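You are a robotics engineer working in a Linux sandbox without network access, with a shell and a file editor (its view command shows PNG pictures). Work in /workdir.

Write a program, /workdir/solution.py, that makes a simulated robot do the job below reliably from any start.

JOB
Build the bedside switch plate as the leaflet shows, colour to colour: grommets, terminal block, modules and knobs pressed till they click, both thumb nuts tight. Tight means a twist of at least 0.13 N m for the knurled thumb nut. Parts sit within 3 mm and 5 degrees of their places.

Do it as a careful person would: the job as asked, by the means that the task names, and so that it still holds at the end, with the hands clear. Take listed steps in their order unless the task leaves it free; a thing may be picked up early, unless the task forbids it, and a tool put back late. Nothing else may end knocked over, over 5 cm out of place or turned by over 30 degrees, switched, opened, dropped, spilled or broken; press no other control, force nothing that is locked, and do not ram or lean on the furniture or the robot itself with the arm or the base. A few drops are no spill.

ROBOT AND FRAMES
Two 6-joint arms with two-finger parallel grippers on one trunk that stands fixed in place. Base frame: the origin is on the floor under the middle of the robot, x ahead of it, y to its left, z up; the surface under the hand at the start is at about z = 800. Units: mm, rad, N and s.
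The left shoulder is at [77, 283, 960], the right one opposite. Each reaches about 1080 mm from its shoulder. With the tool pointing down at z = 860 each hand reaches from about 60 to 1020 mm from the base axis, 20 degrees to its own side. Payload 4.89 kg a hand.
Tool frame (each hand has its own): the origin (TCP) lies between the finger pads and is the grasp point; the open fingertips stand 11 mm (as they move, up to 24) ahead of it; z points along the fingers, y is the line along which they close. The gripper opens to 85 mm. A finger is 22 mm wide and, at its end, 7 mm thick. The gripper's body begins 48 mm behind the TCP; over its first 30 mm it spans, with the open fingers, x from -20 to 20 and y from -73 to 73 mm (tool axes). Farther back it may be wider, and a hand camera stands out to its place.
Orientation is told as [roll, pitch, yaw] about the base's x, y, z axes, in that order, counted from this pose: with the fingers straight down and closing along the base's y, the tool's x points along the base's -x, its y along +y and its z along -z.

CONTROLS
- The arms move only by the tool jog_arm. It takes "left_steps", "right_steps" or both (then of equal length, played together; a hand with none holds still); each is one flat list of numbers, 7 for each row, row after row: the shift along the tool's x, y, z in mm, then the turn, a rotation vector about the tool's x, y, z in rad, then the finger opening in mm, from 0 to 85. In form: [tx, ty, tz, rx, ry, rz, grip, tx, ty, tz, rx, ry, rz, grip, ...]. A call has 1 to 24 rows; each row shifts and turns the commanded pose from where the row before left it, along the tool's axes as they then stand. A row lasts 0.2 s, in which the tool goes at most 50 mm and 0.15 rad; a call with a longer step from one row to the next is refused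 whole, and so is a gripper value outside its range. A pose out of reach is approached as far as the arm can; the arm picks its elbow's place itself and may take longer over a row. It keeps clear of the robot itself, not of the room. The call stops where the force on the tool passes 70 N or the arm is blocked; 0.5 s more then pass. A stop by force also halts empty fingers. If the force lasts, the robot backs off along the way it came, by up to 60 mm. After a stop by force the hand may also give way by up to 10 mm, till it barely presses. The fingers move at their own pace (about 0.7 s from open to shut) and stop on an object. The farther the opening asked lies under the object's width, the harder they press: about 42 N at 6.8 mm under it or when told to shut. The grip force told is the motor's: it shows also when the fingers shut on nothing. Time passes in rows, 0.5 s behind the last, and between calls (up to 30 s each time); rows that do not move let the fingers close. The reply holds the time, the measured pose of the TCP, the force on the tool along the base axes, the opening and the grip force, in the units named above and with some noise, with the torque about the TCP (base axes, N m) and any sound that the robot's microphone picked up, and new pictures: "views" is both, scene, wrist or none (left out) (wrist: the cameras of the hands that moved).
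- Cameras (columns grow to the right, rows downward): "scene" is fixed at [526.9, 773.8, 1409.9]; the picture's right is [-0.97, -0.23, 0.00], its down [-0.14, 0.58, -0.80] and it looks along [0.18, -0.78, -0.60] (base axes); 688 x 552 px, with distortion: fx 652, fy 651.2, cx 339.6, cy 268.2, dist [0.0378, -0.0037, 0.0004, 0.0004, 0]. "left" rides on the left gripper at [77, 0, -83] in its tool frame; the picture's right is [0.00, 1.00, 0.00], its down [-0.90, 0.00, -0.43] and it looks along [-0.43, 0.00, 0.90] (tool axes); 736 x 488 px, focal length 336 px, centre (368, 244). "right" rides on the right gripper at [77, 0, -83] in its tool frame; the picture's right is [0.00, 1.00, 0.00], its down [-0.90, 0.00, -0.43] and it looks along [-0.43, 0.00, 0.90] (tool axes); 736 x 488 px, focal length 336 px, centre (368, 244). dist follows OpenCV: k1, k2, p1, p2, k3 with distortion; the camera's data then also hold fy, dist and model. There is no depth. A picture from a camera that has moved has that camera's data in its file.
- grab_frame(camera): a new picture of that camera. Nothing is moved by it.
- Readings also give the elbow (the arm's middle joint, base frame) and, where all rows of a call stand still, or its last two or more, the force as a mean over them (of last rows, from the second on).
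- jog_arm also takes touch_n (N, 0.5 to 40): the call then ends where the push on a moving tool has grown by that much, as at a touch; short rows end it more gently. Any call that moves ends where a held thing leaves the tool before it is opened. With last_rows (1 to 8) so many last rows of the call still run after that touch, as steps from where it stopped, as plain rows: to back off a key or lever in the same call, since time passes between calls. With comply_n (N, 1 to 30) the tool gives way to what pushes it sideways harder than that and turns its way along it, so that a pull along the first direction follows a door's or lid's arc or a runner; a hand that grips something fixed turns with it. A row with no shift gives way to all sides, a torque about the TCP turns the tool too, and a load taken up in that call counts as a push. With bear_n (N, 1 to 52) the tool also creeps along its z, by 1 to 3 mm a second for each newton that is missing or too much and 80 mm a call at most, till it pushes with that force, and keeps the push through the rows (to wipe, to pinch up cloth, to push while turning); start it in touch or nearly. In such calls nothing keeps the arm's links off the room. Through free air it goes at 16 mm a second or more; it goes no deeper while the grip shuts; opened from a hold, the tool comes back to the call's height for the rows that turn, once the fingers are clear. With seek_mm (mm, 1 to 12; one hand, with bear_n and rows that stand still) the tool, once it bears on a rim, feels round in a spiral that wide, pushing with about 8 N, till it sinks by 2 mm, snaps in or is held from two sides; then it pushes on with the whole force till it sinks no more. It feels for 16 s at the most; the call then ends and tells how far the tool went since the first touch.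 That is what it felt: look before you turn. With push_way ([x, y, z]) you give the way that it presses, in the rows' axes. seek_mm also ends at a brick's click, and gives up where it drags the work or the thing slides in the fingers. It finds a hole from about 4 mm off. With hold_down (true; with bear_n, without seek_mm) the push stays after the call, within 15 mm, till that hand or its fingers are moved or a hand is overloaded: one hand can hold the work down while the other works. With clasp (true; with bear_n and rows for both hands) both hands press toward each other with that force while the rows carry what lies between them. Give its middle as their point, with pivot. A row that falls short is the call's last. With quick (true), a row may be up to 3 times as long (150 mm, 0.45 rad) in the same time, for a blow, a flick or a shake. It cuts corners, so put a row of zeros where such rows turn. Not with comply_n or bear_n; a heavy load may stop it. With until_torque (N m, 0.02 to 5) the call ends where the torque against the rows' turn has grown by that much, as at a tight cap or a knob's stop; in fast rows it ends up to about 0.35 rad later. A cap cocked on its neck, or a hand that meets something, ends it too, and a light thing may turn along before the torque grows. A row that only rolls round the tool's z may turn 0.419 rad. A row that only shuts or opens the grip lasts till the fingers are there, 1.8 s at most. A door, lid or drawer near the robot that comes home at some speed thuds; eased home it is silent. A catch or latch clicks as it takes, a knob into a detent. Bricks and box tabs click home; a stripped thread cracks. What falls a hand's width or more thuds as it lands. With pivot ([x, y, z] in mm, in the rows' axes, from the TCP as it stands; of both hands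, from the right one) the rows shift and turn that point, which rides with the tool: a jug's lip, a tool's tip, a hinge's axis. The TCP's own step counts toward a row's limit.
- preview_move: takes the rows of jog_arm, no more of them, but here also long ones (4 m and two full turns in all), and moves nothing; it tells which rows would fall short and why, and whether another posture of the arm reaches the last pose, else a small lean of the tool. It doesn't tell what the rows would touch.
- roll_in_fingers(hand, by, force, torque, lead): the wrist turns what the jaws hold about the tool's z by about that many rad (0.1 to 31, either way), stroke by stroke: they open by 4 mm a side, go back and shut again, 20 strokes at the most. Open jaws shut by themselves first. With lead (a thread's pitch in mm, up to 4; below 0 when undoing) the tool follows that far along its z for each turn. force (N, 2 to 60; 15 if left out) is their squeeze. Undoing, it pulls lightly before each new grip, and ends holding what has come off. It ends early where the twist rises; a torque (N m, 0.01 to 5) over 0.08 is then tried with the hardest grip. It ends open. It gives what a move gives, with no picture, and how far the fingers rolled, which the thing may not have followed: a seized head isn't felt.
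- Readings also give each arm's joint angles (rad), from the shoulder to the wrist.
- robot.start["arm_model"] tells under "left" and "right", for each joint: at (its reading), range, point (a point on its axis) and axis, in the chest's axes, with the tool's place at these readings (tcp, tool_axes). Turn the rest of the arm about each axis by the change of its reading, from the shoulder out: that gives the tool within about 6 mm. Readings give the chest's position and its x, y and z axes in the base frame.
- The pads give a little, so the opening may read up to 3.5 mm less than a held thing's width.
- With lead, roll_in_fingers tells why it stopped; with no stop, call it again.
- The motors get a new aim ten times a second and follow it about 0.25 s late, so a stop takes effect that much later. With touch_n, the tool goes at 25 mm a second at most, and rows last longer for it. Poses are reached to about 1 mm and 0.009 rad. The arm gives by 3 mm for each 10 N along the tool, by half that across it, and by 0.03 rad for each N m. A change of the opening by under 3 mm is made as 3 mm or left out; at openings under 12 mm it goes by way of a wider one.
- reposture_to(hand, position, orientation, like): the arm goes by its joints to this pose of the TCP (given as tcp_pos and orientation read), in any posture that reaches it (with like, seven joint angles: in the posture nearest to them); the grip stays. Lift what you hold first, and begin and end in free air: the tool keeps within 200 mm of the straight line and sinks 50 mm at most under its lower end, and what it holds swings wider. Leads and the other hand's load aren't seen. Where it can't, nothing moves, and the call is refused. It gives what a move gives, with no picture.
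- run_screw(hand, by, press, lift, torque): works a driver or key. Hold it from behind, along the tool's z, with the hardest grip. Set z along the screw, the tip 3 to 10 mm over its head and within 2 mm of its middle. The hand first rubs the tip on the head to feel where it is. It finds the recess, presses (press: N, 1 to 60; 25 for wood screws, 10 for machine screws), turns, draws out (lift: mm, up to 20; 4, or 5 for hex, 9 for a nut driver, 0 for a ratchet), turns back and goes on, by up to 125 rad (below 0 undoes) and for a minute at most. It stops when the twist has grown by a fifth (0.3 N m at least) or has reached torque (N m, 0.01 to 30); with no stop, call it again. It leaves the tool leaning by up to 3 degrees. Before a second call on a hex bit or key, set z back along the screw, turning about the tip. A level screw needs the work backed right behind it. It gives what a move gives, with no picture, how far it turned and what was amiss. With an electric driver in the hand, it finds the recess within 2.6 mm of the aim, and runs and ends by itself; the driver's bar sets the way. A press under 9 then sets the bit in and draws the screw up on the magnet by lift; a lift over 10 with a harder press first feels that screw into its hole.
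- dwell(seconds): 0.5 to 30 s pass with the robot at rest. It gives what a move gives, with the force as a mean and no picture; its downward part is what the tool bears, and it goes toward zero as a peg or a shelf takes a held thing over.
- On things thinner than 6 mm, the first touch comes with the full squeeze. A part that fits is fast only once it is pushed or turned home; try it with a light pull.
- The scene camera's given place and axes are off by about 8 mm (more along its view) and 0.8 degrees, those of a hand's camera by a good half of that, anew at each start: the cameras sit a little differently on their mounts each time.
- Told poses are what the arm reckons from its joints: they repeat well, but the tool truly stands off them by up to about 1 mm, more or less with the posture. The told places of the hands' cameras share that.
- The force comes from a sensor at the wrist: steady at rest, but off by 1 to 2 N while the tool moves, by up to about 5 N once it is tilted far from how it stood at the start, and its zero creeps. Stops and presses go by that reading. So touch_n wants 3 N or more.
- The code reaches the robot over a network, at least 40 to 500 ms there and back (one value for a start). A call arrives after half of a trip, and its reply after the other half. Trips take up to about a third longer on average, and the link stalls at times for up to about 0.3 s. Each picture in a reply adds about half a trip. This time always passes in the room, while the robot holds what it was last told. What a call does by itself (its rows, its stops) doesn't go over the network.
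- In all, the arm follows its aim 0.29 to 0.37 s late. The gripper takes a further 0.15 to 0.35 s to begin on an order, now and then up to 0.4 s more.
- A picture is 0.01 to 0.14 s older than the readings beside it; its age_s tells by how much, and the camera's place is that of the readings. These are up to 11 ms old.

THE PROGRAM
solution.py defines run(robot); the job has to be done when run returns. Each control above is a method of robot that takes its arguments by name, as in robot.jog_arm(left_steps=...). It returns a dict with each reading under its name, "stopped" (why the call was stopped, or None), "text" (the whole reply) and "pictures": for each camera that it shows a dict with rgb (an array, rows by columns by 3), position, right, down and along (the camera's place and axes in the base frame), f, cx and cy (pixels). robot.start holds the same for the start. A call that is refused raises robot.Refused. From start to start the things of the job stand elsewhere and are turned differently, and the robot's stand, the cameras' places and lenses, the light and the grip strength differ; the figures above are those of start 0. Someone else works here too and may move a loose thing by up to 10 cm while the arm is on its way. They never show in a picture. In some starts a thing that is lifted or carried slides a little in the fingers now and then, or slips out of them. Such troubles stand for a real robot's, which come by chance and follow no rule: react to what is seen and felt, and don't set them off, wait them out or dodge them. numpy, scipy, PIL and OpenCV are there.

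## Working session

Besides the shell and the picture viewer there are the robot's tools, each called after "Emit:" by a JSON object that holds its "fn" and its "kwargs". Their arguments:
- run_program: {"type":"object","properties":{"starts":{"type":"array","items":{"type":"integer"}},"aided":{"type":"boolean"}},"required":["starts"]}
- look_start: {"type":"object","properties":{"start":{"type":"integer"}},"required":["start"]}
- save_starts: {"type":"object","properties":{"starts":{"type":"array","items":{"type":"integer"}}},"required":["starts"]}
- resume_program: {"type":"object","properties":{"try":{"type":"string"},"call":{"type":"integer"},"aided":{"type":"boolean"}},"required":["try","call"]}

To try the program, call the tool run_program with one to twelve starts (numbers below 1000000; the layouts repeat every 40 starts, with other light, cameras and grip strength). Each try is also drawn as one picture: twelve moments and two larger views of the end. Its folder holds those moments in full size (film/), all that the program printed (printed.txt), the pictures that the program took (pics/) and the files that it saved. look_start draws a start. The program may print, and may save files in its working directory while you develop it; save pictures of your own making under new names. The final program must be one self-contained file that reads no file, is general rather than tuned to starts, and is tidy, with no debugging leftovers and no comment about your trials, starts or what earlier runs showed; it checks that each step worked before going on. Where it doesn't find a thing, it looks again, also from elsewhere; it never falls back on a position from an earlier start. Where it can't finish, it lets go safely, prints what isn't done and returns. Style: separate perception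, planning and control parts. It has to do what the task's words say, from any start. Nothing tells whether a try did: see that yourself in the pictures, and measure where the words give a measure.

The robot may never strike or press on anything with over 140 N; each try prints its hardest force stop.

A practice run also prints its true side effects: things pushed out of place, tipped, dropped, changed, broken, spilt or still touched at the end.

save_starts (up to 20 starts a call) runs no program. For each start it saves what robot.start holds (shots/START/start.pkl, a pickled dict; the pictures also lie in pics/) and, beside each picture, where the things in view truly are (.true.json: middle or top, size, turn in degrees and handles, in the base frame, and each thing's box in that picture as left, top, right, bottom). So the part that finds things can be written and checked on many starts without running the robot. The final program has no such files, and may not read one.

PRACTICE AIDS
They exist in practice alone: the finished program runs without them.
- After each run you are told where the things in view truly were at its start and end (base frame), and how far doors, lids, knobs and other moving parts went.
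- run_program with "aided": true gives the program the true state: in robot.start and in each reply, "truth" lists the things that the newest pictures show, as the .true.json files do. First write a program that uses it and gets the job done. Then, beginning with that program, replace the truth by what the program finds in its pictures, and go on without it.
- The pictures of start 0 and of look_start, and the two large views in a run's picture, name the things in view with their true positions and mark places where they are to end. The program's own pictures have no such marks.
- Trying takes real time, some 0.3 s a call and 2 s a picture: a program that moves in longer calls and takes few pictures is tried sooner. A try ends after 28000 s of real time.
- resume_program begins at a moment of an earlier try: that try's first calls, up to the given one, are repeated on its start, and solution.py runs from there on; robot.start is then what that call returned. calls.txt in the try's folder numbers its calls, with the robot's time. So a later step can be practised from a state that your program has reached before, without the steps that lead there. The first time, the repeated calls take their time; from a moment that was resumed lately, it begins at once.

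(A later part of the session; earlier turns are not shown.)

Emit:
{"fn": "run_program", "kwargs": {"starts": [122,123,127,130,131,132,133,136,137,138,139,140]}}

```text
start 122: the program ran to its end; ended at 1291 s after 554 calls; force stops 0; side effects: none; picture: runs/034_start122/film.png
truly, at the start (base frame, mm): grey grid frame middle [680.0, 265.0, 816.0], turned -90.0 degrees; brass faceplate middle [775.0, 265.0, 824.0], turned -90.0 degrees; rubber cable grommet middle [610.0, 195.0, 820.0], turned -90.0 degrees; rubber cable grommet middle [610.0, 245.0, 820.0], turned -90.0 degrees; earth terminal block middle [628.0, 307.0, 819.0], turned -113.0 degrees; rocker switch module middle [702.0, -330.0, 820.0], turned -101.0 degrees; red dimmer module middle [837.0, -91.0, 824.0], turned 178.0 degrees; blue dimmer module middle [584.0, -85.0, 824.0], turned 140.0 degrees; charger module middle [732.0, -114.0, 824.0], turned -13.0 degrees; knurled thumb nut middle [794.0, -302.0, 819.0], turned 150.0 degrees; red dimmer knob middle [678.0, -228.0, 820.0], turned -84.0 degrees; knurled thumb nut middle [594.0, -298.0, 819.0], turned -59.0 degrees; blue dimmer knob middle [637.0, -173.0, 820.0], turned 29.0 degrees; glue gun switch middle [700.0, -570.0, 949.0], turned to -8.0 degrees (shut -8.0, open 8.0); arbor press ram middle [925.0, -280.0, 990.0], slid to -0.0 (shut 0.0, open 40.0); glue gun middle [686.0, -546.0, 873.0], turned -150.0 degrees
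truly, at the end (base frame, mm): brass faceplate middle [700.0, 40.0, 870.0], turned -90.0 degrees; rocker switch module middle [699.0, 82.0, 867.0], turned 90.0 degrees; red dimmer module middle [699.0, 54.0, 873.0], turned 90.0 degrees; blue dimmer module middle [699.0, 26.0, 873.0], turned 90.0 degrees; charger module middle [699.0, -2.0, 867.0], turned 90.0 degrees; knurled thumb nut middle [699.0, -29.0, 889.0], turned 48.0 degrees; red dimmer knob middle [699.0, 54.0, 892.0], turned -14.0 degrees; knurled thumb nut middle [699.0, 107.0, 889.0], turned -139.0 degrees; blue dimmer knob middle [699.0, 26.0, 892.0], turned 105.0 degrees; socket tester middle [650.0, -743.0, 940.0], turned 180.0 degrees; glue gun middle [686.0, -546.0, 873.0], turned -150.0 degrees; drill driver chuck middle [787.0, 460.0, 1007.0], turned to -0.0 degrees (shut 0.0, open 360.0)
truly, parts that move: glue gun switch turns from -8 (shut) to 8 (open) degrees: -8 at the start, -8 to -8 on the way, -8 at the end; arbor press ram slides from 0 (shut) to 40 (open) mm: -0 at the start, -0 to -0 on the way, -0 at the end; drill driver chuck turns from 0 (shut) to 360 (open) degrees: -0 at the start, -0 to -0 on the way, -0 at the end; drill driver direction switch slides from 0 (shut) to 8 (open) mm: 0 at the start, 0 to 0 on the way, 0 at the end; drill driver trigger slides from 0 (shut) to 8 (open) mm: -0 at the start, -0 to -0 on the way, -0 at the end; drill driver battery release button slides from 0 (shut) to 4 (open) mm: -0 at the start, -0 to -0 on the way, -0 at the end; fluted dowel slides from 0 (shut) to 25 (open) mm: 0 at the start, 0 to 0 on the way, 0 at the end; glue gun trigger slides from 0 (shut) to 12 (open) mm: -0 at the start, -0 to -0 on the way, -0 at the end
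The switch plate is built.
t 1291 calls 555

start 123: the program ran to its end; ended at 1249 s after 551 calls; force stops 0; side effects: none; picture: runs/034_start123/film.png
truly, at the start (base frame, mm): grey grid frame middle [730.0, 215.0, 816.0], turned -90.0 degrees; brass faceplate middle [828.0, 240.0, 824.0], turned 92.0 degrees; rubber cable grommet middle [656.0, 197.0, 820.0], turned -103.0 degrees; rubber cable grommet middle [668.0, 80.0, 820.0], turned -29.0 degrees; earth terminal block middle [660.0, 255.0, 819.0], turned -90.0 degrees; rocker switch module middle [872.0, -266.0, 824.0], turned -80.0 degrees; red dimmer module middle [849.0, 57.0, 824.0], turned -118.0 degrees; blue dimmer module middle [832.0, -320.0, 824.0], turned -100.0 degrees; charger module middle [852.0, -171.0, 824.0], turned 57.0 degrees; knurled thumb nut middle [754.0, -260.0, 819.0], turned 83.0 degrees; red dimmer knob middle [680.0, -235.0, 820.0], turned -110.0 degrees; knurled thumb nut middle [647.0, -312.0, 819.0], turned -107.0 degrees; blue dimmer knob middle [585.0, -245.0, 808.0], turned -23.0 degrees; drill driver chuck middle [837.0, 410.0, 1007.0], turned to -0.0 degrees (shut 0.0, open 360.0); mounted steel back box middle [750.0, -10.0, 851.0], turned -90.0 degrees; switch kit board middle [760.0, -10.0, 810.0], turned -90.0 degrees
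truly, at the end (base frame, mm): brass faceplate middle [750.0, -9.0, 870.0], turned 90.0 degrees; rocker switch module middle [751.0, 33.0, 867.0], turned 91.0 degrees; red dimmer module middle [751.0, 5.0, 873.0], turned -90.0 degrees; blue dimmer module middle [751.0, -23.0, 873.0], turned -89.0 degrees; charger module middle [751.0, -51.0, 867.0], turned 91.0 degrees; knurled thumb nut middle [750.0, 59.0, 889.0], turned 156.0 degrees; red dimmer knob middle [751.0, 5.0, 892.0], turned -36.0 degrees; knurled thumb nut middle [751.0, -77.0, 889.0], turned -35.0 degrees; blue dimmer knob middle [751.0, -23.0, 892.0], turned 65.0 degrees
truly, parts that move: drill driver chuck turns from 0 (shut) to 360 (open) degrees: -0 at the start, -0 to -0 on the way, -0 at the end; glue gun switch turns from -8 (shut) to 8 (open) degrees: -8 at the start, -8 to -8 on the way, -8 at the end; drill driver trigger slides from 0 (shut) to 8 (open) mm: -0 at the start, -0 to -0 on the way, -0 at the end; drill driver direction switch slides from 0 (shut) to 8 (open) mm: 0 at the start, 0 to 0 on the way, 0 at the end; drill driver battery release button slides from 0 (shut) to 4 (open) mm: -0 at the start, -0 to -0 on the way, -0 at the end; arbor press ram slides from 0 (shut) to 40 (open) mm: -0 at the start, -0 to -0 on the way, -0 at the end; fluted dowel slides from 0 (shut) to 25 (open) mm: 0 at the start, 0 to 0 on the way, 0 at the end
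The switch plate is built.
t 1249 calls 552 1:the part is no longer where it was

start 127: the program ran to its end; ended at 1378 s after 585 calls; force stops 0; side effects: none; picture: runs/034_start127/film.png
truly, at the start (base frame, mm): grey grid frame middle [787.0, 186.0, 816.0], turned 99.0 degrees; brass faceplate middle [875.0, 215.0, 824.0], turned -90.0 degrees; rubber cable grommet middle [723.0, -77.0, 820.0], turned 95.0 degrees; rubber cable grommet middle [701.0, 135.0, 820.0], turned 177.0 degrees; earth terminal block middle [710.0, 255.0, 819.0], turned -90.0 degrees; rocker switch module middle [824.0, -367.0, 824.0], turned -164.0 degrees; red dimmer module middle [922.0, -147.0, 824.0], turned 42.0 degrees; blue dimmer module middle [936.0, -281.0, 824.0], turned 157.0 degrees; charger module middle [901.0, -9.0, 824.0], turned 94.0 degrees; knurled thumb nut middle [903.0, -230.0, 819.0], turned 93.0 degrees; red dimmer knob middle [718.0, -339.0, 820.0], turned 21.0 degrees; knurled thumb nut middle [745.0, -217.0, 819.0], turned 154.0 degrees; blue dimmer knob middle [671.0, -203.0, 820.0], turned -30.0 degrees; drill driver chuck middle [887.0, 410.0, 1007.0], turned to -0.0 degrees (shut 0.0, open 360.0)
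truly, at the end (base frame, mm): brass faceplate middle [802.0, -10.0, 870.0], turned -90.0 degrees; rocker switch module middle [801.0, 33.0, 867.0], turned 91.0 degrees; red dimmer module middle [801.0, 5.0, 873.0], turned 90.0 degrees; blue dimmer module middle [801.0, -23.0, 873.0], turned 90.0 degrees; charger module middle [801.0, -51.0, 867.0], turned 90.0 degrees; knurled thumb nut middle [801.0, -78.0, 889.0], turned 165.0 degrees; red dimmer knob middle [801.0, 5.0, 892.0], turned -61.0 degrees; knurled thumb nut middle [801.0, 58.0, 889.0], turned -138.0 degrees; blue dimmer knob middle [801.0, -23.0, 892.0], turned -117.0 degrees
truly, parts that move: drill driver chuck turns from 0 (shut) to 360 (open) degrees: -0 at the start, -0 to -0 on the way, -0 at the end; drill driver trigger slides from 0 (shut) to 8 (open) mm: -0 at the start, -0 to -0 on the way, -0 at the end; drill driver direction switch slides from 0 (shut) to 8 (open) mm: 0 at the start, 0 to 0 on the way, 0 at the end; arbor press ram slides from 0 (shut) to 40 (open) mm: -0 at the start, -0 to -0 on the way, -0 at the end; fluted dowel slides from 0 (shut) to 25 (open) mm: 0 at the start, 0 to 0 on the way, 0 at the end; glue gun trigger slides from 0 (shut) to 12 (open) mm: -0 at the start, -0 to -0 on the way, -0 at the end; drill driver battery release button slides from 0 (shut) to 4 (open) mm: -0 at the start, -0 to -0 on the way, -0 at the end
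The switch plate is built.
t 1378 calls 586 3:the part slipped from the fingers

start 130: the program ran to its end; ended at 1492 s after 648 calls; force stops 0; side effects: none; picture: runs/034_start130/film.png
truly, at the start (base frame, mm): grey grid frame middle [780.0, 365.0, 816.0], turned -90.0 degrees; brass faceplate middle [875.0, 365.0, 824.0], turned -90.0 degrees; rubber cable grommet middle [729.0, 275.0, 820.0], turned -100.0 degrees; rubber cable grommet middle [717.0, 101.0, 820.0], turned 56.0 degrees; earth terminal block middle [710.0, 405.0, 819.0], turned -90.0 degrees; rocker switch module middle [904.0, -88.0, 824.0], turned -172.0 degrees; red dimmer module middle [893.0, 72.0, 824.0], turned -108.0 degrees; blue dimmer module middle [816.0, -204.0, 824.0], turned -140.0 degrees; charger module middle [904.0, 2.0, 824.0], turned -62.0 degrees; knurled thumb nut middle [709.0, 59.0, 819.0], turned -74.0 degrees; red dimmer knob middle [787.0, -128.0, 820.0], turned -130.0 degrees; knurled thumb nut middle [729.0, -178.0, 819.0], turned -62.0 degrees; blue dimmer knob middle [712.0, -61.0, 820.0], turned 76.0 degrees; mounted steel back box middle [800.0, 140.0, 851.0], turned -90.0 degrees; glue gun switch middle [800.0, -470.0, 949.0], turned to -8.0 degrees (shut -8.0, open 8.0); switch kit board middle [810.0, 140.0, 810.0], turned -90.0 degrees
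truly, at the end (base frame, mm): brass faceplate middle [801.0, 140.0, 870.0], turned -90.0 degrees; rocker switch module middle [801.0, 182.0, 867.0], turned 90.0 degrees; red dimmer module middle [801.0, 154.0, 873.0], turned -89.0 degrees; blue dimmer module middle [802.0, 126.0, 873.0], turned 90.0 degrees; charger module middle [802.0, 98.0, 867.0], turned -90.0 degrees; knurled thumb nut middle [801.0, 208.0, 889.0], turned -162.0 degrees; red dimmer knob middle [801.0, 154.0, 892.0], turned 167.0 degrees; knurled thumb nut middle [801.0, 72.0, 889.0], turned 163.0 degrees; blue dimmer knob middle [802.0, 126.0, 892.0], turned 16.0 degrees
truly, parts that move: glue gun switch turns from -8 (shut) to 8 (open) degrees: -8 at the start, -8 to -8 on the way, -8 at the end; drill driver chuck turns from 0 (shut) to 360 (open) degrees: -0 at the start, -0 to -0 on the way, -0 at the end; drill driver battery release button slides from 0 (shut) to 4 (open) mm: -0 at the start, -0 to -0 on the way, -0 at the end; arbor press ram slides from 0 (shut) to 40 (open) mm: -0 at the start, -0 to -0 on the way, -0 at the end; fluted dowel slides from 0 (shut) to 25 (open) mm: 0 at the start, 0 to 0 on the way, 0 at the end; glue gun trigger slides from 0 (shut) to 12 (open) mm: -0 at the start, -0 to -0 on the way, -0 at the end; laser level switch turns from -8 (shut) to 8 (open) degrees: -8 at the start, -8 to -8 on the way, -8 at the end
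The switch plate is built.
t 1492 calls 649 7:the part has twisted in the fingers; 8:the part slipped from the fingers

start 131: the program ran to its end; ended at 1333 s after 590 calls; force stops 0; side effects: none; picture: runs/034_start131/film.png
truly, at the start (base frame, mm): grey grid frame middle [730.0, 215.0, 816.0], turned -90.0 degrees; brass faceplate middle [825.0, 215.0, 824.0], turned -90.0 degrees; rubber cable grommet middle [677.0, 244.0, 820.0], turned -126.0 degrees; rubber cable grommet middle [651.0, 56.0, 820.0], turned 78.0 degrees; earth terminal block middle [658.0, -74.0, 819.0], turned -52.0 degrees; rocker switch module middle [828.0, -423.0, 812.0], turned 100.0 degrees; red dimmer module middle [872.0, -177.0, 824.0], turned 43.0 degrees; blue dimmer module middle [610.0, -171.0, 820.0], turned 179.0 degrees; charger module middle [840.0, -36.0, 824.0], turned 15.0 degrees; knurled thumb nut middle [651.0, -120.0, 819.0], turned -14.0 degrees; red dimmer knob middle [564.0, -182.0, 808.0], turned 34.0 degrees; knurled thumb nut middle [680.0, -339.0, 819.0], turned 101.0 degrees; blue dimmer knob middle [636.0, -306.0, 820.0], turned -106.0 degrees; glue gun switch middle [750.0, -620.0, 949.0], turned to -8.0 degrees (shut -8.0, open 8.0); drill driver chuck middle [837.0, 410.0, 1007.0], turned to -0.0 degrees (shut 0.0, open 360.0); mounted steel back box middle [750.0, -10.0, 851.0], turned -90.0 degrees
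truly, at the end (base frame, mm): brass faceplate middle [751.0, -9.0, 870.0], turned -90.0 degrees; rocker switch module middle [751.0, 34.0, 867.0], turned 90.0 degrees; red dimmer module middle [751.0, 6.0, 873.0], turned -90.0 degrees; blue dimmer module middle [751.0, -22.0, 873.0], turned 90.0 degrees; charger module middle [751.0, -50.0, 867.0], turned -90.0 degrees; knurled thumb nut middle [751.0, 59.0, 889.0], turned -80.0 degrees; red dimmer knob middle [751.0, 6.0, 892.0], turned 112.0 degrees; knurled thumb nut middle [751.0, -77.0, 889.0], turned 174.0 degrees; blue dimmer knob middle [751.0, -22.0, 892.0], turned -15.0 degrees; glue gun switch middle [750.0, -620.0, 949.0], turned to -8.0 degrees (shut -8.0, open 8.0)
truly, parts that move: glue gun switch turns from -8 (shut) to 8 (open) degrees: -8 at the start, -8 to -8 on the way, -8 at the end; drill driver chuck turns from 0 (shut) to 360 (open) degrees: -0 at the start, -0 to -0 on the way, -0 at the end; drill driver direction switch slides from 0 (shut) to 8 (open) mm: 0 at the start, 0 to 0 on the way, 0 at the end; laser level switch turns from -8 (shut) to 8 (open) degrees: -8 at the start, -8 to -8 on the way, -8 at the end; drill driver battery release button slides from 0 (shut) to 4 (open) mm: -0 at the start, -0 to -0 on the way, -0 at the end; arbor press ram slides from 0 (shut) to 40 (open) mm: -0 at the start, -0 to -0 on the way, -0 at the end; fluted dowel slides from 0 (shut) to 25 (open) mm: 0 at the start, 0 to 0 on the way, 0 at the end; glue gun trigger slides from 0 (shut) to 12 (open) mm: -0 at the start, -0 to -0 on the way, -0 at the end
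The switch plate is built.
t 1333 calls 591 2:the part is no longer where it was

start 132: the program ran to its end; ended at 1301 s after 569 calls; force stops 0; side effects: none; picture: runs/034_start132/film.png
truly, at the start (base frame, mm): grey grid frame middle [780.0, 315.0, 816.0], turned -90.0 degrees; brass faceplate middle [875.0, 315.0, 824.0], turned -90.0 degrees; rubber cable grommet middle [714.0, 178.0, 820.0], turned 129.0 degrees; rubber cable grommet middle [702.0, 81.0, 820.0], turned 178.0 degrees; earth terminal block middle [710.0, 355.0, 819.0], turned -90.0 degrees; rocker switch module middle [880.0, -263.0, 824.0], turned -9.0 degrees; red dimmer module middle [899.0, 37.0, 824.0], turned 15.0 degrees; blue dimmer module middle [831.0, -157.0, 824.0], turned 32.0 degrees; charger module middle [829.0, -67.0, 824.0], turned -109.0 degrees; knurled thumb nut middle [748.0, -72.0, 819.0], turned 119.0 degrees; red dimmer knob middle [656.0, -184.0, 808.0], turned -67.0 degrees; knurled thumb nut middle [688.0, -230.0, 819.0], turned 44.0 degrees; blue dimmer knob middle [714.0, -139.0, 820.0], turned 68.0 degrees; drill driver chuck middle [887.0, 510.0, 1007.0], turned to -0.0 degrees (shut 0.0, open 360.0); drill driver trigger middle [982.0, 510.0, 959.0], slid to -0.0 (shut 0.0, open 8.0); drill driver middle [995.0, 510.0, 944.0], turned 90.0 degrees
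truly, at the end (base frame, mm): brass faceplate middle [800.0, 91.0, 870.0], turned -90.0 degrees; rocker switch module middle [799.0, 133.0, 867.0], turned 90.0 degrees; red dimmer module middle [799.0, 105.0, 873.0], turned 90.0 degrees; blue dimmer module middle [799.0, 77.0, 873.0], turned -90.0 degrees; charger module middle [799.0, 49.0, 867.0], turned -91.0 degrees; knurled thumb nut middle [800.0, 159.0, 889.0], turned 36.0 degrees; red dimmer knob middle [799.0, 105.0, 892.0], turned -149.0 degrees; knurled thumb nut middle [800.0, 23.0, 889.0], turned -19.0 degrees; blue dimmer knob middle [799.0, 77.0, 892.0], turned 10.0 degrees
truly, parts that move: drill driver chuck turns from 0 (shut) to 360 (open) degrees: -0 at the start, -0 to -0 on the way, -0 at the end; drill driver trigger slides from 0 (shut) to 8 (open) mm: -0 at the start, -0 to -0 on the way, -0 at the end; drill driver direction switch slides from 0 (shut) to 8 (open) mm: 0 at the start, 0 to 0 on the way, 0 at the end; drill driver battery release button slides from 0 (shut) to 4 (open) mm: -0 at the start, -0 to -0 on the way, -0 at the end; fluted dowel slides from 0 (shut) to 25 (open) mm: 0 at the start, 0 to 0 on the way, 0 at the end; arbor press ram slides from 0 (shut) to 40 (open) mm: -0 at the start, -0 to -0 on the way, -0 at the end; glue gun switch turns from -8 (shut) to 8 (open) degrees: -8 at the start, -8 to -8 on the way, -8 at the end; glue gun trigger slides from 0 (shut) to 12 (open) mm: -0 at the start, -0 to -0 on the way, -0 at the end
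The switch plate is built.
t 1301 calls 570 8:the part is no longer where it was

start 133: the program ran to its end; ended at 2527 s after 1126 calls; force stops 0; side effects: grid yoke on the floor; grid rocker on the floor; grid lights on the floor; picture: runs/034_start133/film.png
truly, at the start (base frame, mm): grey grid frame middle [830.0, 265.0, 816.0], turned -90.0 degrees; brass faceplate middle [925.0, 265.0, 824.0], turned -90.0 degrees; rubber cable grommet middle [760.0, 111.0, 820.0], turned -172.0 degrees; rubber cable grommet middle [761.0, 263.0, 820.0], turned -52.0 degrees; earth terminal block middle [760.0, 305.0, 819.0], turned -90.0 degrees; rocker switch module middle [908.0, -316.0, 824.0], turned 157.0 degrees; red dimmer module middle [944.0, -90.0, 824.0], turned 176.0 degrees; blue dimmer module middle [973.0, -305.0, 824.0], turned 34.0 degrees; charger module middle [952.0, 11.0, 824.0], turned 133.0 degrees; knurled thumb nut middle [757.0, -70.0, 819.0], turned 82.0 degrees; red dimmer knob middle [784.0, -291.0, 820.0], turned 28.0 degrees; knurled thumb nut middle [834.0, -263.0, 819.0], turned 15.0 degrees; blue dimmer knob middle [772.0, -247.0, 820.0], turned -135.0 degrees
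truly, at the end (base frame, mm): grey grid frame middle [413.0, 184.0, 23.0], turned -66.0 degrees; brass faceplate middle [925.0, 265.0, 824.0], turned -90.0 degrees; rubber cable grommet middle [850.0, 81.0, 842.0], turned 136.0 degrees; rubber cable grommet middle [850.0, 1.0, 841.0], turned 7.0 degrees; earth terminal block middle [850.0, 41.0, 841.0], turned -89.0 degrees; rocker switch module middle [393.0, 221.0, 20.0], turned 113.0 degrees; red dimmer module middle [400.0, 193.0, 16.0], turned 114.0 degrees; blue dimmer module middle [852.0, 10.0, 863.0], turned 82.0 degrees; charger module middle [952.0, 11.0, 824.0], turned 133.0 degrees; knurled thumb nut middle [757.0, -70.0, 819.0], turned 82.0 degrees; red dimmer knob middle [784.0, -291.0, 820.0], turned 28.0 degrees; knurled thumb nut middle [834.0, -263.0, 819.0], turned 15.0 degrees; blue dimmer knob middle [772.0, -247.0, 820.0], turned -135.0 degrees
truly, parts that move: drill driver chuck turns from 0 (shut) to 360 (open) degrees: -0 at the start, -0 to -0 on the way, -0 at the end; drill driver trigger slides from 0 (shut) to 8 (open) mm: -0 at the start, -0 to -0 on the way, -0 at the end; drill driver battery release button slides from 0 (shut) to 4 (open) mm: -0 at the start, -0 to -0 on the way, -0 at the end; arbor press ram slides from 0 (shut) to 40 (open) mm: -0 at the start, -0 to -0 on the way, -0 at the end; fluted dowel slides from 0 (shut) to 25 (open) mm: 0 at the start, 0 to 0 on the way, 0 at the end; drill driver direction switch slides from 0 (shut) to 8 (open) mm: 0 at the start, 0 to 0 on the way, 0 at the end; laser level switch turns from -8 (shut) to 8 (open) degrees: -8 at the start, -8 to -8 on the way, -8 at the end
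Not done: blue dimmer, charger, faceplate, thumb nut, thumb nut, red knob, blue knob
t 2526 calls 1127 0:the part is no longer where it was

start 136: the program ran to its end; ended at 1255 s after 558 calls; force stops 0; side effects: none; picture: runs/034_start136/film.png
truly, at the start (base frame, mm): grey grid frame middle [680.0, 215.0, 816.0], turned -90.0 degrees; brass faceplate middle [775.0, 215.0, 824.0], turned -90.0 degrees; rubber cable grommet middle [618.0, -49.0, 820.0], turned -65.0 degrees; rubber cable grommet middle [620.0, 104.0, 820.0], turned -165.0 degrees; earth terminal block middle [599.0, 196.0, 819.0], turned -119.0 degrees; rocker switch module middle [596.0, -153.0, 824.0], turned 42.0 degrees; red dimmer module middle [797.0, -188.0, 824.0], turned 125.0 degrees; blue dimmer module middle [770.0, -295.0, 834.0], turned -90.0 degrees; charger module middle [788.0, -93.0, 824.0], turned -38.0 degrees; knurled thumb nut middle [761.0, -336.0, 819.0], turned -128.0 degrees; red dimmer knob middle [575.0, -237.0, 820.0], turned 38.0 degrees; knurled thumb nut middle [647.0, -360.0, 819.0], turned 147.0 degrees; blue dimmer knob middle [555.0, -299.0, 811.0], turned -88.0 degrees; glue gun switch middle [700.0, -620.0, 949.0], turned to -8.0 degrees (shut -8.0, open 8.0); glue gun middle [686.0, -596.0, 873.0], turned -150.0 degrees; glue stick middle [746.0, -699.0, 925.0], turned -150.0 degrees
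truly, at the end (base frame, mm): brass faceplate middle [701.0, -9.0, 870.0], turned -91.0 degrees; rocker switch module middle [702.0, 34.0, 867.0], turned 89.0 degrees; red dimmer module middle [701.0, 6.0, 873.0], turned 89.0 degrees; blue dimmer module middle [701.0, -22.0, 873.0], turned -91.0 degrees; charger module middle [701.0, -50.0, 867.0], turned -91.0 degrees; knurled thumb nut middle [701.0, 59.0, 889.0], turned 141.0 degrees; red dimmer knob middle [701.0, 6.0, 892.0], turned 109.0 degrees; knurled thumb nut middle [700.0, -77.0, 889.0], turned 58.0 degrees; blue dimmer knob middle [701.0, -22.0, 892.0], turned -22.0 degrees; glue gun switch middle [700.0, -620.0, 949.0], turned to -8.0 degrees (shut -8.0, open 8.0); glue gun trigger middle [691.0, -605.0, 885.0], slid to -0.0 (shut 0.0, open 12.0); drill driver chuck middle [787.0, 410.0, 1007.0], turned to -0.0 degrees (shut 0.0, open 360.0); glue gun middle [686.0, -596.0, 873.0], turned -150.0 degrees; socket tester middle [650.0, -793.0, 940.0], turned 180.0 degrees
truly, parts that move: glue gun switch turns from -8 (shut) to 8 (open) degrees: -8 at the start, -8 to -8 on the way, -8 at the end; drill driver chuck turns from 0 (shut) to 360 (open) degrees: -0 at the start, -0 to -0 on the way, -0 at the end; drill driver trigger slides from 0 (shut) to 8 (open) mm: -0 at the start, -0 to -0 on the way, -0 at the end; drill driver direction switch slides from 0 (shut) to 8 (open) mm: 0 at the start, 0 to 0 on the way, 0 at the end; arbor press ram slides from 0 (shut) to 40 (open) mm: -0 at the start, -0 to -0 on the way, -0 at the end; fluted dowel slides from 0 (shut) to 25 (open) mm: 0 at the start, 0 to 0 on the way, 0 at the end; glue gun trigger slides from 0 (shut) to 12 (open) mm: -0 at the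 start, -0 to -0 on the way, -0 at the end; drill driver battery release button slides from 0 (shut) to 4 (open) mm: -0 at the start, -0 to -0 on the way, -0 at the end
The switch plate is built.
t 1255 calls 559

start 137: the program ran to its end; ended at 1272 s after 525 calls; force stops 0; side effects: none; picture: runs/034_start137/film.png
truly, at the start (base frame, mm): grey grid frame middle [680.0, 265.0, 816.0], turned -90.0 degrees; brass faceplate middle [775.0, 265.0, 824.0], turned -90.0 degrees; rubber cable grommet middle [620.0, 114.0, 820.0], turned -12.0 degrees; rubber cable grommet middle [610.0, 245.0, 820.0], turned -90.0 degrees; earth terminal block middle [635.0, 296.0, 819.0], turned 86.0 degrees; rocker switch module middle [612.0, -66.0, 824.0], turned -2.0 degrees; red dimmer module middle [690.0, -125.0, 834.0], turned -90.0 degrees; blue dimmer module middle [814.0, -341.0, 813.0], turned -81.0 degrees; charger module middle [770.0, -103.0, 824.0], turned -21.0 degrees; knurled thumb nut middle [750.0, -292.0, 819.0], turned 160.0 degrees; red dimmer knob middle [668.0, -340.0, 808.0], turned -6.0 degrees; knurled thumb nut middle [648.0, -181.0, 819.0], turned -150.0 degrees; blue dimmer knob middle [645.0, -278.0, 820.0], turned 20.0 degrees; glue gun switch middle [700.0, -570.0, 949.0], turned to -8.0 degrees (shut -8.0, open 8.0); drill driver chuck middle [787.0, 460.0, 1007.0], turned to -0.0 degrees (shut 0.0, open 360.0); arbor press ram middle [925.0, -280.0, 990.0], slid to -0.0 (shut 0.0, open 40.0)
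truly, at the end (base frame, mm): brass faceplate middle [699.0, 41.0, 870.0], turned -89.0 degrees; rocker switch module middle [698.0, 83.0, 867.0], turned -90.0 degrees; red dimmer module middle [698.0, 55.0, 873.0], turned -90.0 degrees; blue dimmer module middle [698.0, 27.0, 873.0], turned 90.0 degrees; charger module middle [698.0, -1.0, 867.0], turned 91.0 degrees; knurled thumb nut middle [699.0, -28.0, 889.0], turned -128.0 degrees; red dimmer knob middle [698.0, 55.0, 892.0], turned -2.0 degrees; knurled thumb nut middle [699.0, 108.0, 889.0], turned 152.0 degrees; blue dimmer knob middle [698.0, 27.0, 892.0], turned -61.0 degrees; glue gun switch middle [700.0, -570.0, 949.0], turned to -8.0 degrees (shut -8.0, open 8.0); socket tester middle [650.0, -743.0, 940.0], turned 180.0 degrees; glue gun middle [686.0, -546.0, 873.0], turned -150.0 degrees; drill driver chuck middle [787.0, 460.0, 1007.0], turned to -0.0 degrees (shut 0.0, open 360.0)
truly, parts that move: glue gun switch turns from -8 (shut) to 8 (open) degrees: -8 at the start, -8 to -8 on the way, -8 at the end; drill driver chuck turns from 0 (shut) to 360 (open) degrees: -0 at the start, -0 to -0 on the way, -0 at the end; arbor press ram slides from 0 (shut) to 40 (open) mm: -0 at the start, -0 to -0 on the way, -0 at the end; drill driver direction switch slides from 0 (shut) to 8 (open) mm: 0 at the start, 0 to 0 on the way, 0 at the end; drill driver trigger slides from 0 (shut) to 8 (open) mm: -0 at the start, -0 to -0 on the way, -0 at the end; drill driver battery release button slides from 0 (shut) to 4 (open) mm: -0 at the start, -0 to -0 on the way, -0 at the end; fluted dowel slides from 0 (shut) to 25 (open) mm: 0 at the start, 0 to 0 on the way, 0 at the end
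The switch plate is built.
t 1272 calls 526

start 138: the program ran to its end; ended at 1535 s after 672 calls; force stops 0; side effects: none; picture: runs/034_start138/film.png
truly, at the start (base frame, mm): grey grid frame middle [830.0, 215.0, 816.0], turned -90.0 degrees; brass faceplate middle [925.0, 215.0, 824.0], turned -90.0 degrees; rubber cable grommet middle [776.0, 195.0, 820.0], turned 38.0 degrees; rubber cable grommet middle [760.0, 110.0, 820.0], turned 6.0 degrees; earth terminal block middle [760.0, 255.0, 819.0], turned -90.0 degrees; rocker switch module middle [731.0, -122.0, 824.0], turned 19.0 degrees; red dimmer module middle [952.0, -25.0, 824.0], turned -12.0 degrees; blue dimmer module middle [925.0, -345.0, 824.0], turned 157.0 degrees; charger module middle [899.0, -188.0, 824.0], turned -148.0 degrees; knurled thumb nut middle [877.0, -284.0, 819.0], turned -168.0 degrees; red dimmer knob middle [770.0, -264.0, 820.0], turned -43.0 degrees; knurled thumb nut middle [721.0, -263.0, 819.0], turned 59.0 degrees; blue dimmer knob middle [815.0, -333.0, 820.0], turned 103.0 degrees
truly, at the end (base frame, mm): brass faceplate middle [849.0, -10.0, 870.0], turned 90.0 degrees; rocker switch module middle [849.0, 32.0, 867.0], turned 91.0 degrees; red dimmer module middle [849.0, 4.0, 873.0], turned -90.0 degrees; blue dimmer module middle [849.0, -24.0, 873.0], turned 91.0 degrees; charger module middle [848.0, -52.0, 867.0], turned -89.0 degrees; knurled thumb nut middle [849.0, 57.0, 889.0], turned -176.0 degrees; red dimmer knob middle [849.0, 4.0, 892.0], turned -129.0 degrees; knurled thumb nut middle [849.0, -79.0, 889.0], turned -41.0 degrees; blue dimmer knob middle [849.0, -24.0, 892.0], turned -165.0 degrees
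truly, parts that move: drill driver chuck turns from 0 (shut) to 360 (open) degrees: -0 at the start, -0 to -0 on the way, -0 at the end; drill driver battery release button slides from 0 (shut) to 4 (open) mm: -0 at the start, -0 to -0 on the way, -0 at the end; arbor press ram slides from 0 (shut) to 40 (open) mm: -0 at the start, -0 to -0 on the way, -0 at the end; fluted dowel slides from 0 (shut) to 25 (open) mm: 0 at the start, 0 to 0 on the way, 0 at the end; glue gun switch turns from -8 (shut) to 8 (open) degrees: -8 at the start, -8 to -8 on the way, -8 at the end; glue gun trigger slides from 0 (shut) to 12 (open) mm: -0 at the start, -0 to -0 on the way, -0 at the end; laser level switch turns from -8 (shut) to 8 (open) degrees: -8 at the start, -8 to -8 on the way, -8 at the end
The switch plate is built.
t 1535 calls 673 1:the part slipped from the fingers

start 139: the program ran to its end; ended at 1356 s after 530 calls; force stops 0; side effects: none; picture: runs/034_start139/film.png
truly, at the start (base frame, mm): grey grid frame middle [677.0, 335.0, 816.0], turned -96.0 degrees; brass faceplate middle [817.0, 387.0, 824.0], turned -92.0 degrees; rubber cable grommet middle [610.0, 295.0, 820.0], turned -90.0 degrees; rubber cable grommet middle [617.0, 235.0, 820.0], turned 98.0 degrees; earth terminal block middle [610.0, 405.0, 819.0], turned -90.0 degrees; rocker switch module middle [802.0, -188.0, 824.0], turned 13.0 degrees; red dimmer module middle [816.0, 116.0, 824.0], turned -52.0 degrees; blue dimmer module middle [719.0, -201.0, 824.0], turned -77.0 degrees; charger module middle [807.0, 186.0, 824.0], turned 138.0 degrees; knurled thumb nut middle [742.0, -162.0, 819.0], turned 20.0 degrees; red dimmer knob middle [613.0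, -209.0, 820.0], turned -104.0 degrees; knurled thumb nut middle [586.0, -87.0, 819.0], turned 24.0 degrees; blue dimmer knob middle [541.0, -141.0, 808.0], turned -74.0 degrees; drill driver chuck middle [787.0, 560.0, 1007.0], turned to -0.0 degrees (shut 0.0, open 360.0); mounted steel back box middle [700.0, 140.0, 851.0], turned -90.0 degrees; glue gun switch middle [700.0, -470.0, 949.0], turned to -8.0 degrees (shut -8.0, open 8.0)
truly, at the end (base frame, mm): brass faceplate middle [699.0, 140.0, 870.0], turned -90.0 degrees; rocker switch module middle [698.0, 182.0, 867.0], turned 90.0 degrees; red dimmer module middle [698.0, 154.0, 873.0], turned 90.0 degrees; blue dimmer module middle [698.0, 126.0, 873.0], turned -89.0 degrees; charger module middle [698.0, 98.0, 867.0], turned 90.0 degrees; knurled thumb nut middle [699.0, 72.0, 889.0], turned -62.0 degrees; red dimmer knob middle [698.0, 154.0, 892.0], turned -164.0 degrees; knurled thumb nut middle [699.0, 208.0, 889.0], turned -104.0 degrees; blue dimmer knob middle [698.0, 126.0, 892.0], turned -136.0 degrees; socket tester middle [650.0, -643.0, 940.0], turned 180.0 degrees; glue gun switch middle [700.0, -470.0, 949.0], turned to -8.0 degrees (shut -8.0, open 8.0); glue gun trigger middle [691.0, -455.0, 885.0], slid to -0.0 (shut 0.0, open 12.0); glue gun middle [686.0, -446.0, 873.0], turned -150.0 degrees; glue stick middle [746.0, -549.0, 925.0], turned -150.0 degrees; drill driver chuck middle [787.0, 560.0, 1007.0], turned to -0.0 degrees (shut 0.0, open 360.0)
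truly, parts that move: drill driver chuck turns from 0 (shut) to 360 (open) degrees: -0 at the start, -0 to -0 on the way, -0 at the end; glue gun switch turns from -8 (shut) to 8 (open) degrees: -8 at the start, -8 to -8 on the way, -8 at the end; drill driver trigger slides from 0 (shut) to 8 (open) mm: -0 at the start, -0 to -0 on the way, -0 at the end; drill driver battery release button slides from 0 (shut) to 4 (open) mm: -0 at the start, -0 to -0 on the way, -0 at the end; arbor press ram slides from 0 (shut) to 40 (open) mm: -0 at the start, -0 to -0 on the way, -0 at the end; fluted dowel slides from 0 (shut) to 25 (open) mm: 0 at the start, 0 to 0 on the way, 0 at the end; glue gun trigger slides from 0 (shut) to 12 (open) mm: -0 at the start, -0 to -0 on the way, -0 at the end
The switch plate is built.
t 1356 calls 531 3:the part slipped from the fingers

start 140: the program ran to its end; ended at 1894 s after 691 calls; force stops 0; side effects: none; picture: runs/034_start140/film.png
truly, at the start (base frame, mm): grey grid frame middle [780.0, 265.0, 816.0], turned -90.0 degrees; brass faceplate middle [875.0, 265.0, 824.0], turned -90.0 degrees; rubber cable grommet middle [710.0, 195.0, 820.0], turned -90.0 degrees; rubber cable grommet middle [709.0, 259.0, 820.0], turned 139.0 degrees; earth terminal block middle [710.0, 305.0, 819.0], turned -90.0 degrees; rocker switch module middle [876.0, -332.0, 818.0], turned -86.0 degrees; red dimmer module middle [897.0, 15.0, 824.0], turned 163.0 degrees; blue dimmer module middle [847.0, -171.0, 824.0], turned 83.0 degrees; charger module middle [802.0, -123.0, 824.0], turned 94.0 degrees; knurled thumb nut middle [941.0, -212.0, 819.0], turned -61.0 degrees; red dimmer knob middle [707.0,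 -298.0, 820.0], turned 175.0 degrees; knurled thumb nut middle [748.0, -171.0, 819.0], turned 95.0 degrees; blue dimmer knob middle [774.0, -296.0, 820.0], turned 142.0 degrees; glue gun switch middle [800.0, -570.0, 949.0], turned to -8.0 degrees (shut -8.0, open 8.0); glue gun trigger middle [791.0, -555.0, 885.0], slid to -0.0 (shut 0.0, open 12.0)
truly, at the end (base frame, mm): brass faceplate middle [800.0, 40.0, 870.0], turned -90.0 degrees; rocker switch module middle [800.0, 81.0, 867.0], turned -91.0 degrees; red dimmer module middle [800.0, 53.0, 873.0], turned -91.0 degrees; blue dimmer module middle [800.0, 25.0, 873.0], turned 89.0 degrees; charger module middle [800.0, -3.0, 867.0], turned 89.0 degrees; knurled thumb nut middle [800.0, -28.0, 889.0], turned -168.0 degrees; red dimmer knob middle [800.0, 53.0, 892.0], turned -106.0 degrees; knurled thumb nut middle [801.0, 108.0, 889.0], turned 24.0 degrees; blue dimmer knob middle [800.0, 25.0, 892.0], turned 54.0 degrees
truly, parts that move: glue gun switch turns from -8 (shut) to 8 (open) degrees: -8 at the start, -8 to -8 on the way, -8 at the end; glue gun trigger slides from 0 (shut) to 12 (open) mm: -0 at the start, -0 to -0 on the way, -0 at the end; drill driver chuck turns from 0 (shut) to 360 (open) degrees: -0 at the start, -0 to -0 on the way, -0 at the end; drill driver battery release button slides from 0 (shut) to 4 (open) mm: -0 at the start, -0 to -0 on the way, -0 at the end; arbor press ram slides from 0 (shut) to 40 (open) mm: -0 at the start, -0 to -0 on the way, -0 at the end; fluted dowel slides from 0 (shut) to 25 (open) mm: 0 at the start, 0 to 0 on the way, 0 at the end; laser level switch turns from -8 (shut) to 8 (open) degrees: -8 at the start, -8 to -8 on the way, -8 at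 the end
The switch plate is built.
t 1894 calls 692 4:the part is no longer where it was; 8:the part slipped from the fingers
```

```bash
cd /workdir && grep -nE 'STEP|TROUBLE|ERROR|missing|SLIDE|PRESS_FROM|HEARD' runs/034_start133/out.txt | head -50 | cut -c1-220
```

```text
87: 192.8 #73    TROUBLE in pick_up : the part is no longer where it was
138: 244.8 #104     . L 7 {'bear_n': 32} [850.4, 79.6, 862.0] w 18.3 F [-7.8  0.6 31.8] HEARD snap 
146: 250.4 #108 STEP grommet True
185: 288.1 #128     . L 7 {'bear_n': 32} [850.5, -4.1, 862.9] w 18.9 F [-5.3  1.1 30.6] HEARD snap 
193: 293.9 #132 STEP grommet True
235: 334.7 #155     . L 7 {'bear_n': 32} [851.7, 39.3, 860.8] w 30.1 F [-6.1  2.4 30.4] HEARD snap 
238: 337.4 #157       . L 1  [851.1, 39.4, 860.0] w 34.1  HEARD pop 
243: 340.1 #159 STEP terminal block True
298: 396.8 #188 STEP grid frame True
395: 527.3 #248     . L 7 {'bear_n': 32} [851.6, 83.8, 890.6] w 34.1 F [-5.4  0.7 29.4] HEARD snap 
403: 533.1 #252 STEP rocker switch True
503: 668.4 #315     . L 7 {'bear_n': 32} [852.0, 55.4, 890.7] w 34.1 F [-5.5  1.4 29. ] HEARD snap 
511: 674.2 #319 STEP red dimmer True
575: 768.2 #361       . L 19  [753.3, -148.1, 908.4] w 85.2  HEARD thud, thud 
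689: 925.6 #436         missing ['blue dimmer']
699: 960.5 #446           missing ['blue dimmer']
711: 980.5 #458         missing ['blue dimmer']
728:1010.0 #472         missing ['blue dimmer']
737:1043.7 #483         missing ['blue dimmer']
751:1062.7 #495         missing ['blue dimmer']
762:1085.5 #508         missing ['blue dimmer']
774:1124.5 #521           missing ['blue dimmer']
790:1152.6 #539         missing ['blue dimmer']
809:1185.3 #558         missing ['blue dimmer']
839:1247.9 #585           missing ['blue dimmer']
850:1278.8 #596           missing ['blue dimmer']
865:1296.9 #608         missing ['blue dimmer']
878:1324.5 #621         missing ['blue dimmer']
894:1357.2 #634   SLIDE blue dimmer    [851.  10. 864.] sc 0.88 e 0.46 f 0.87 tilt  52
913:1400.6 #649           missing ['blue dimmer']
928:1426.8 #660   SLIDE blue dimmer    [851.  13. 863.] sc 0.97 e 0.54 f 0.87 tilt  47
947:1463.1 #675           missing ['blue dimmer']
958:1492.4 #686           missing ['blue dimmer']
969:1525.0 #697           missing ['blue dimmer']
984:1541.6 #709         missing ['blue dimmer']
998:1571.5 #723         missing ['blue dimmer']
1014:1607.2 #736   SLIDE blue dimmer    [852.  10. 863.] sc 0.89 e 0.46 f 0.89 tilt  50
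1033:1650.5 #751           missing ['blue dimmer']
1044:1683.6 #762           missing ['blue dimmer']
1055:1716.5 #773           missing ['blue dimmer']
1070:1732.6 #785         missing ['blue dimmer']
1084:1760.8 #799         missing ['blue dimmer']
1100:1795.6 #812   SLIDE blue dimmer    [852.  10. 863.] sc 0.90 e 0.48 f 0.88 tilt  49
1119:1838.7 #827           missing ['blue dimmer']
1130:1868.3 #838           missing ['blue dimmer']
1141:1899.7 #849           missing ['blue dimmer']
1156:1915.7 #861         missing ['blue dimmer']
1170:1943.8 #875         missing ['blue dimmer']
1186:1978.9 #888   SLIDE blue dimmer    [852.   9. 863.] sc 0.94 e 0.50 f 0.89 tilt  54
1206:2021.3 #904           missing ['blue dimmer']
```

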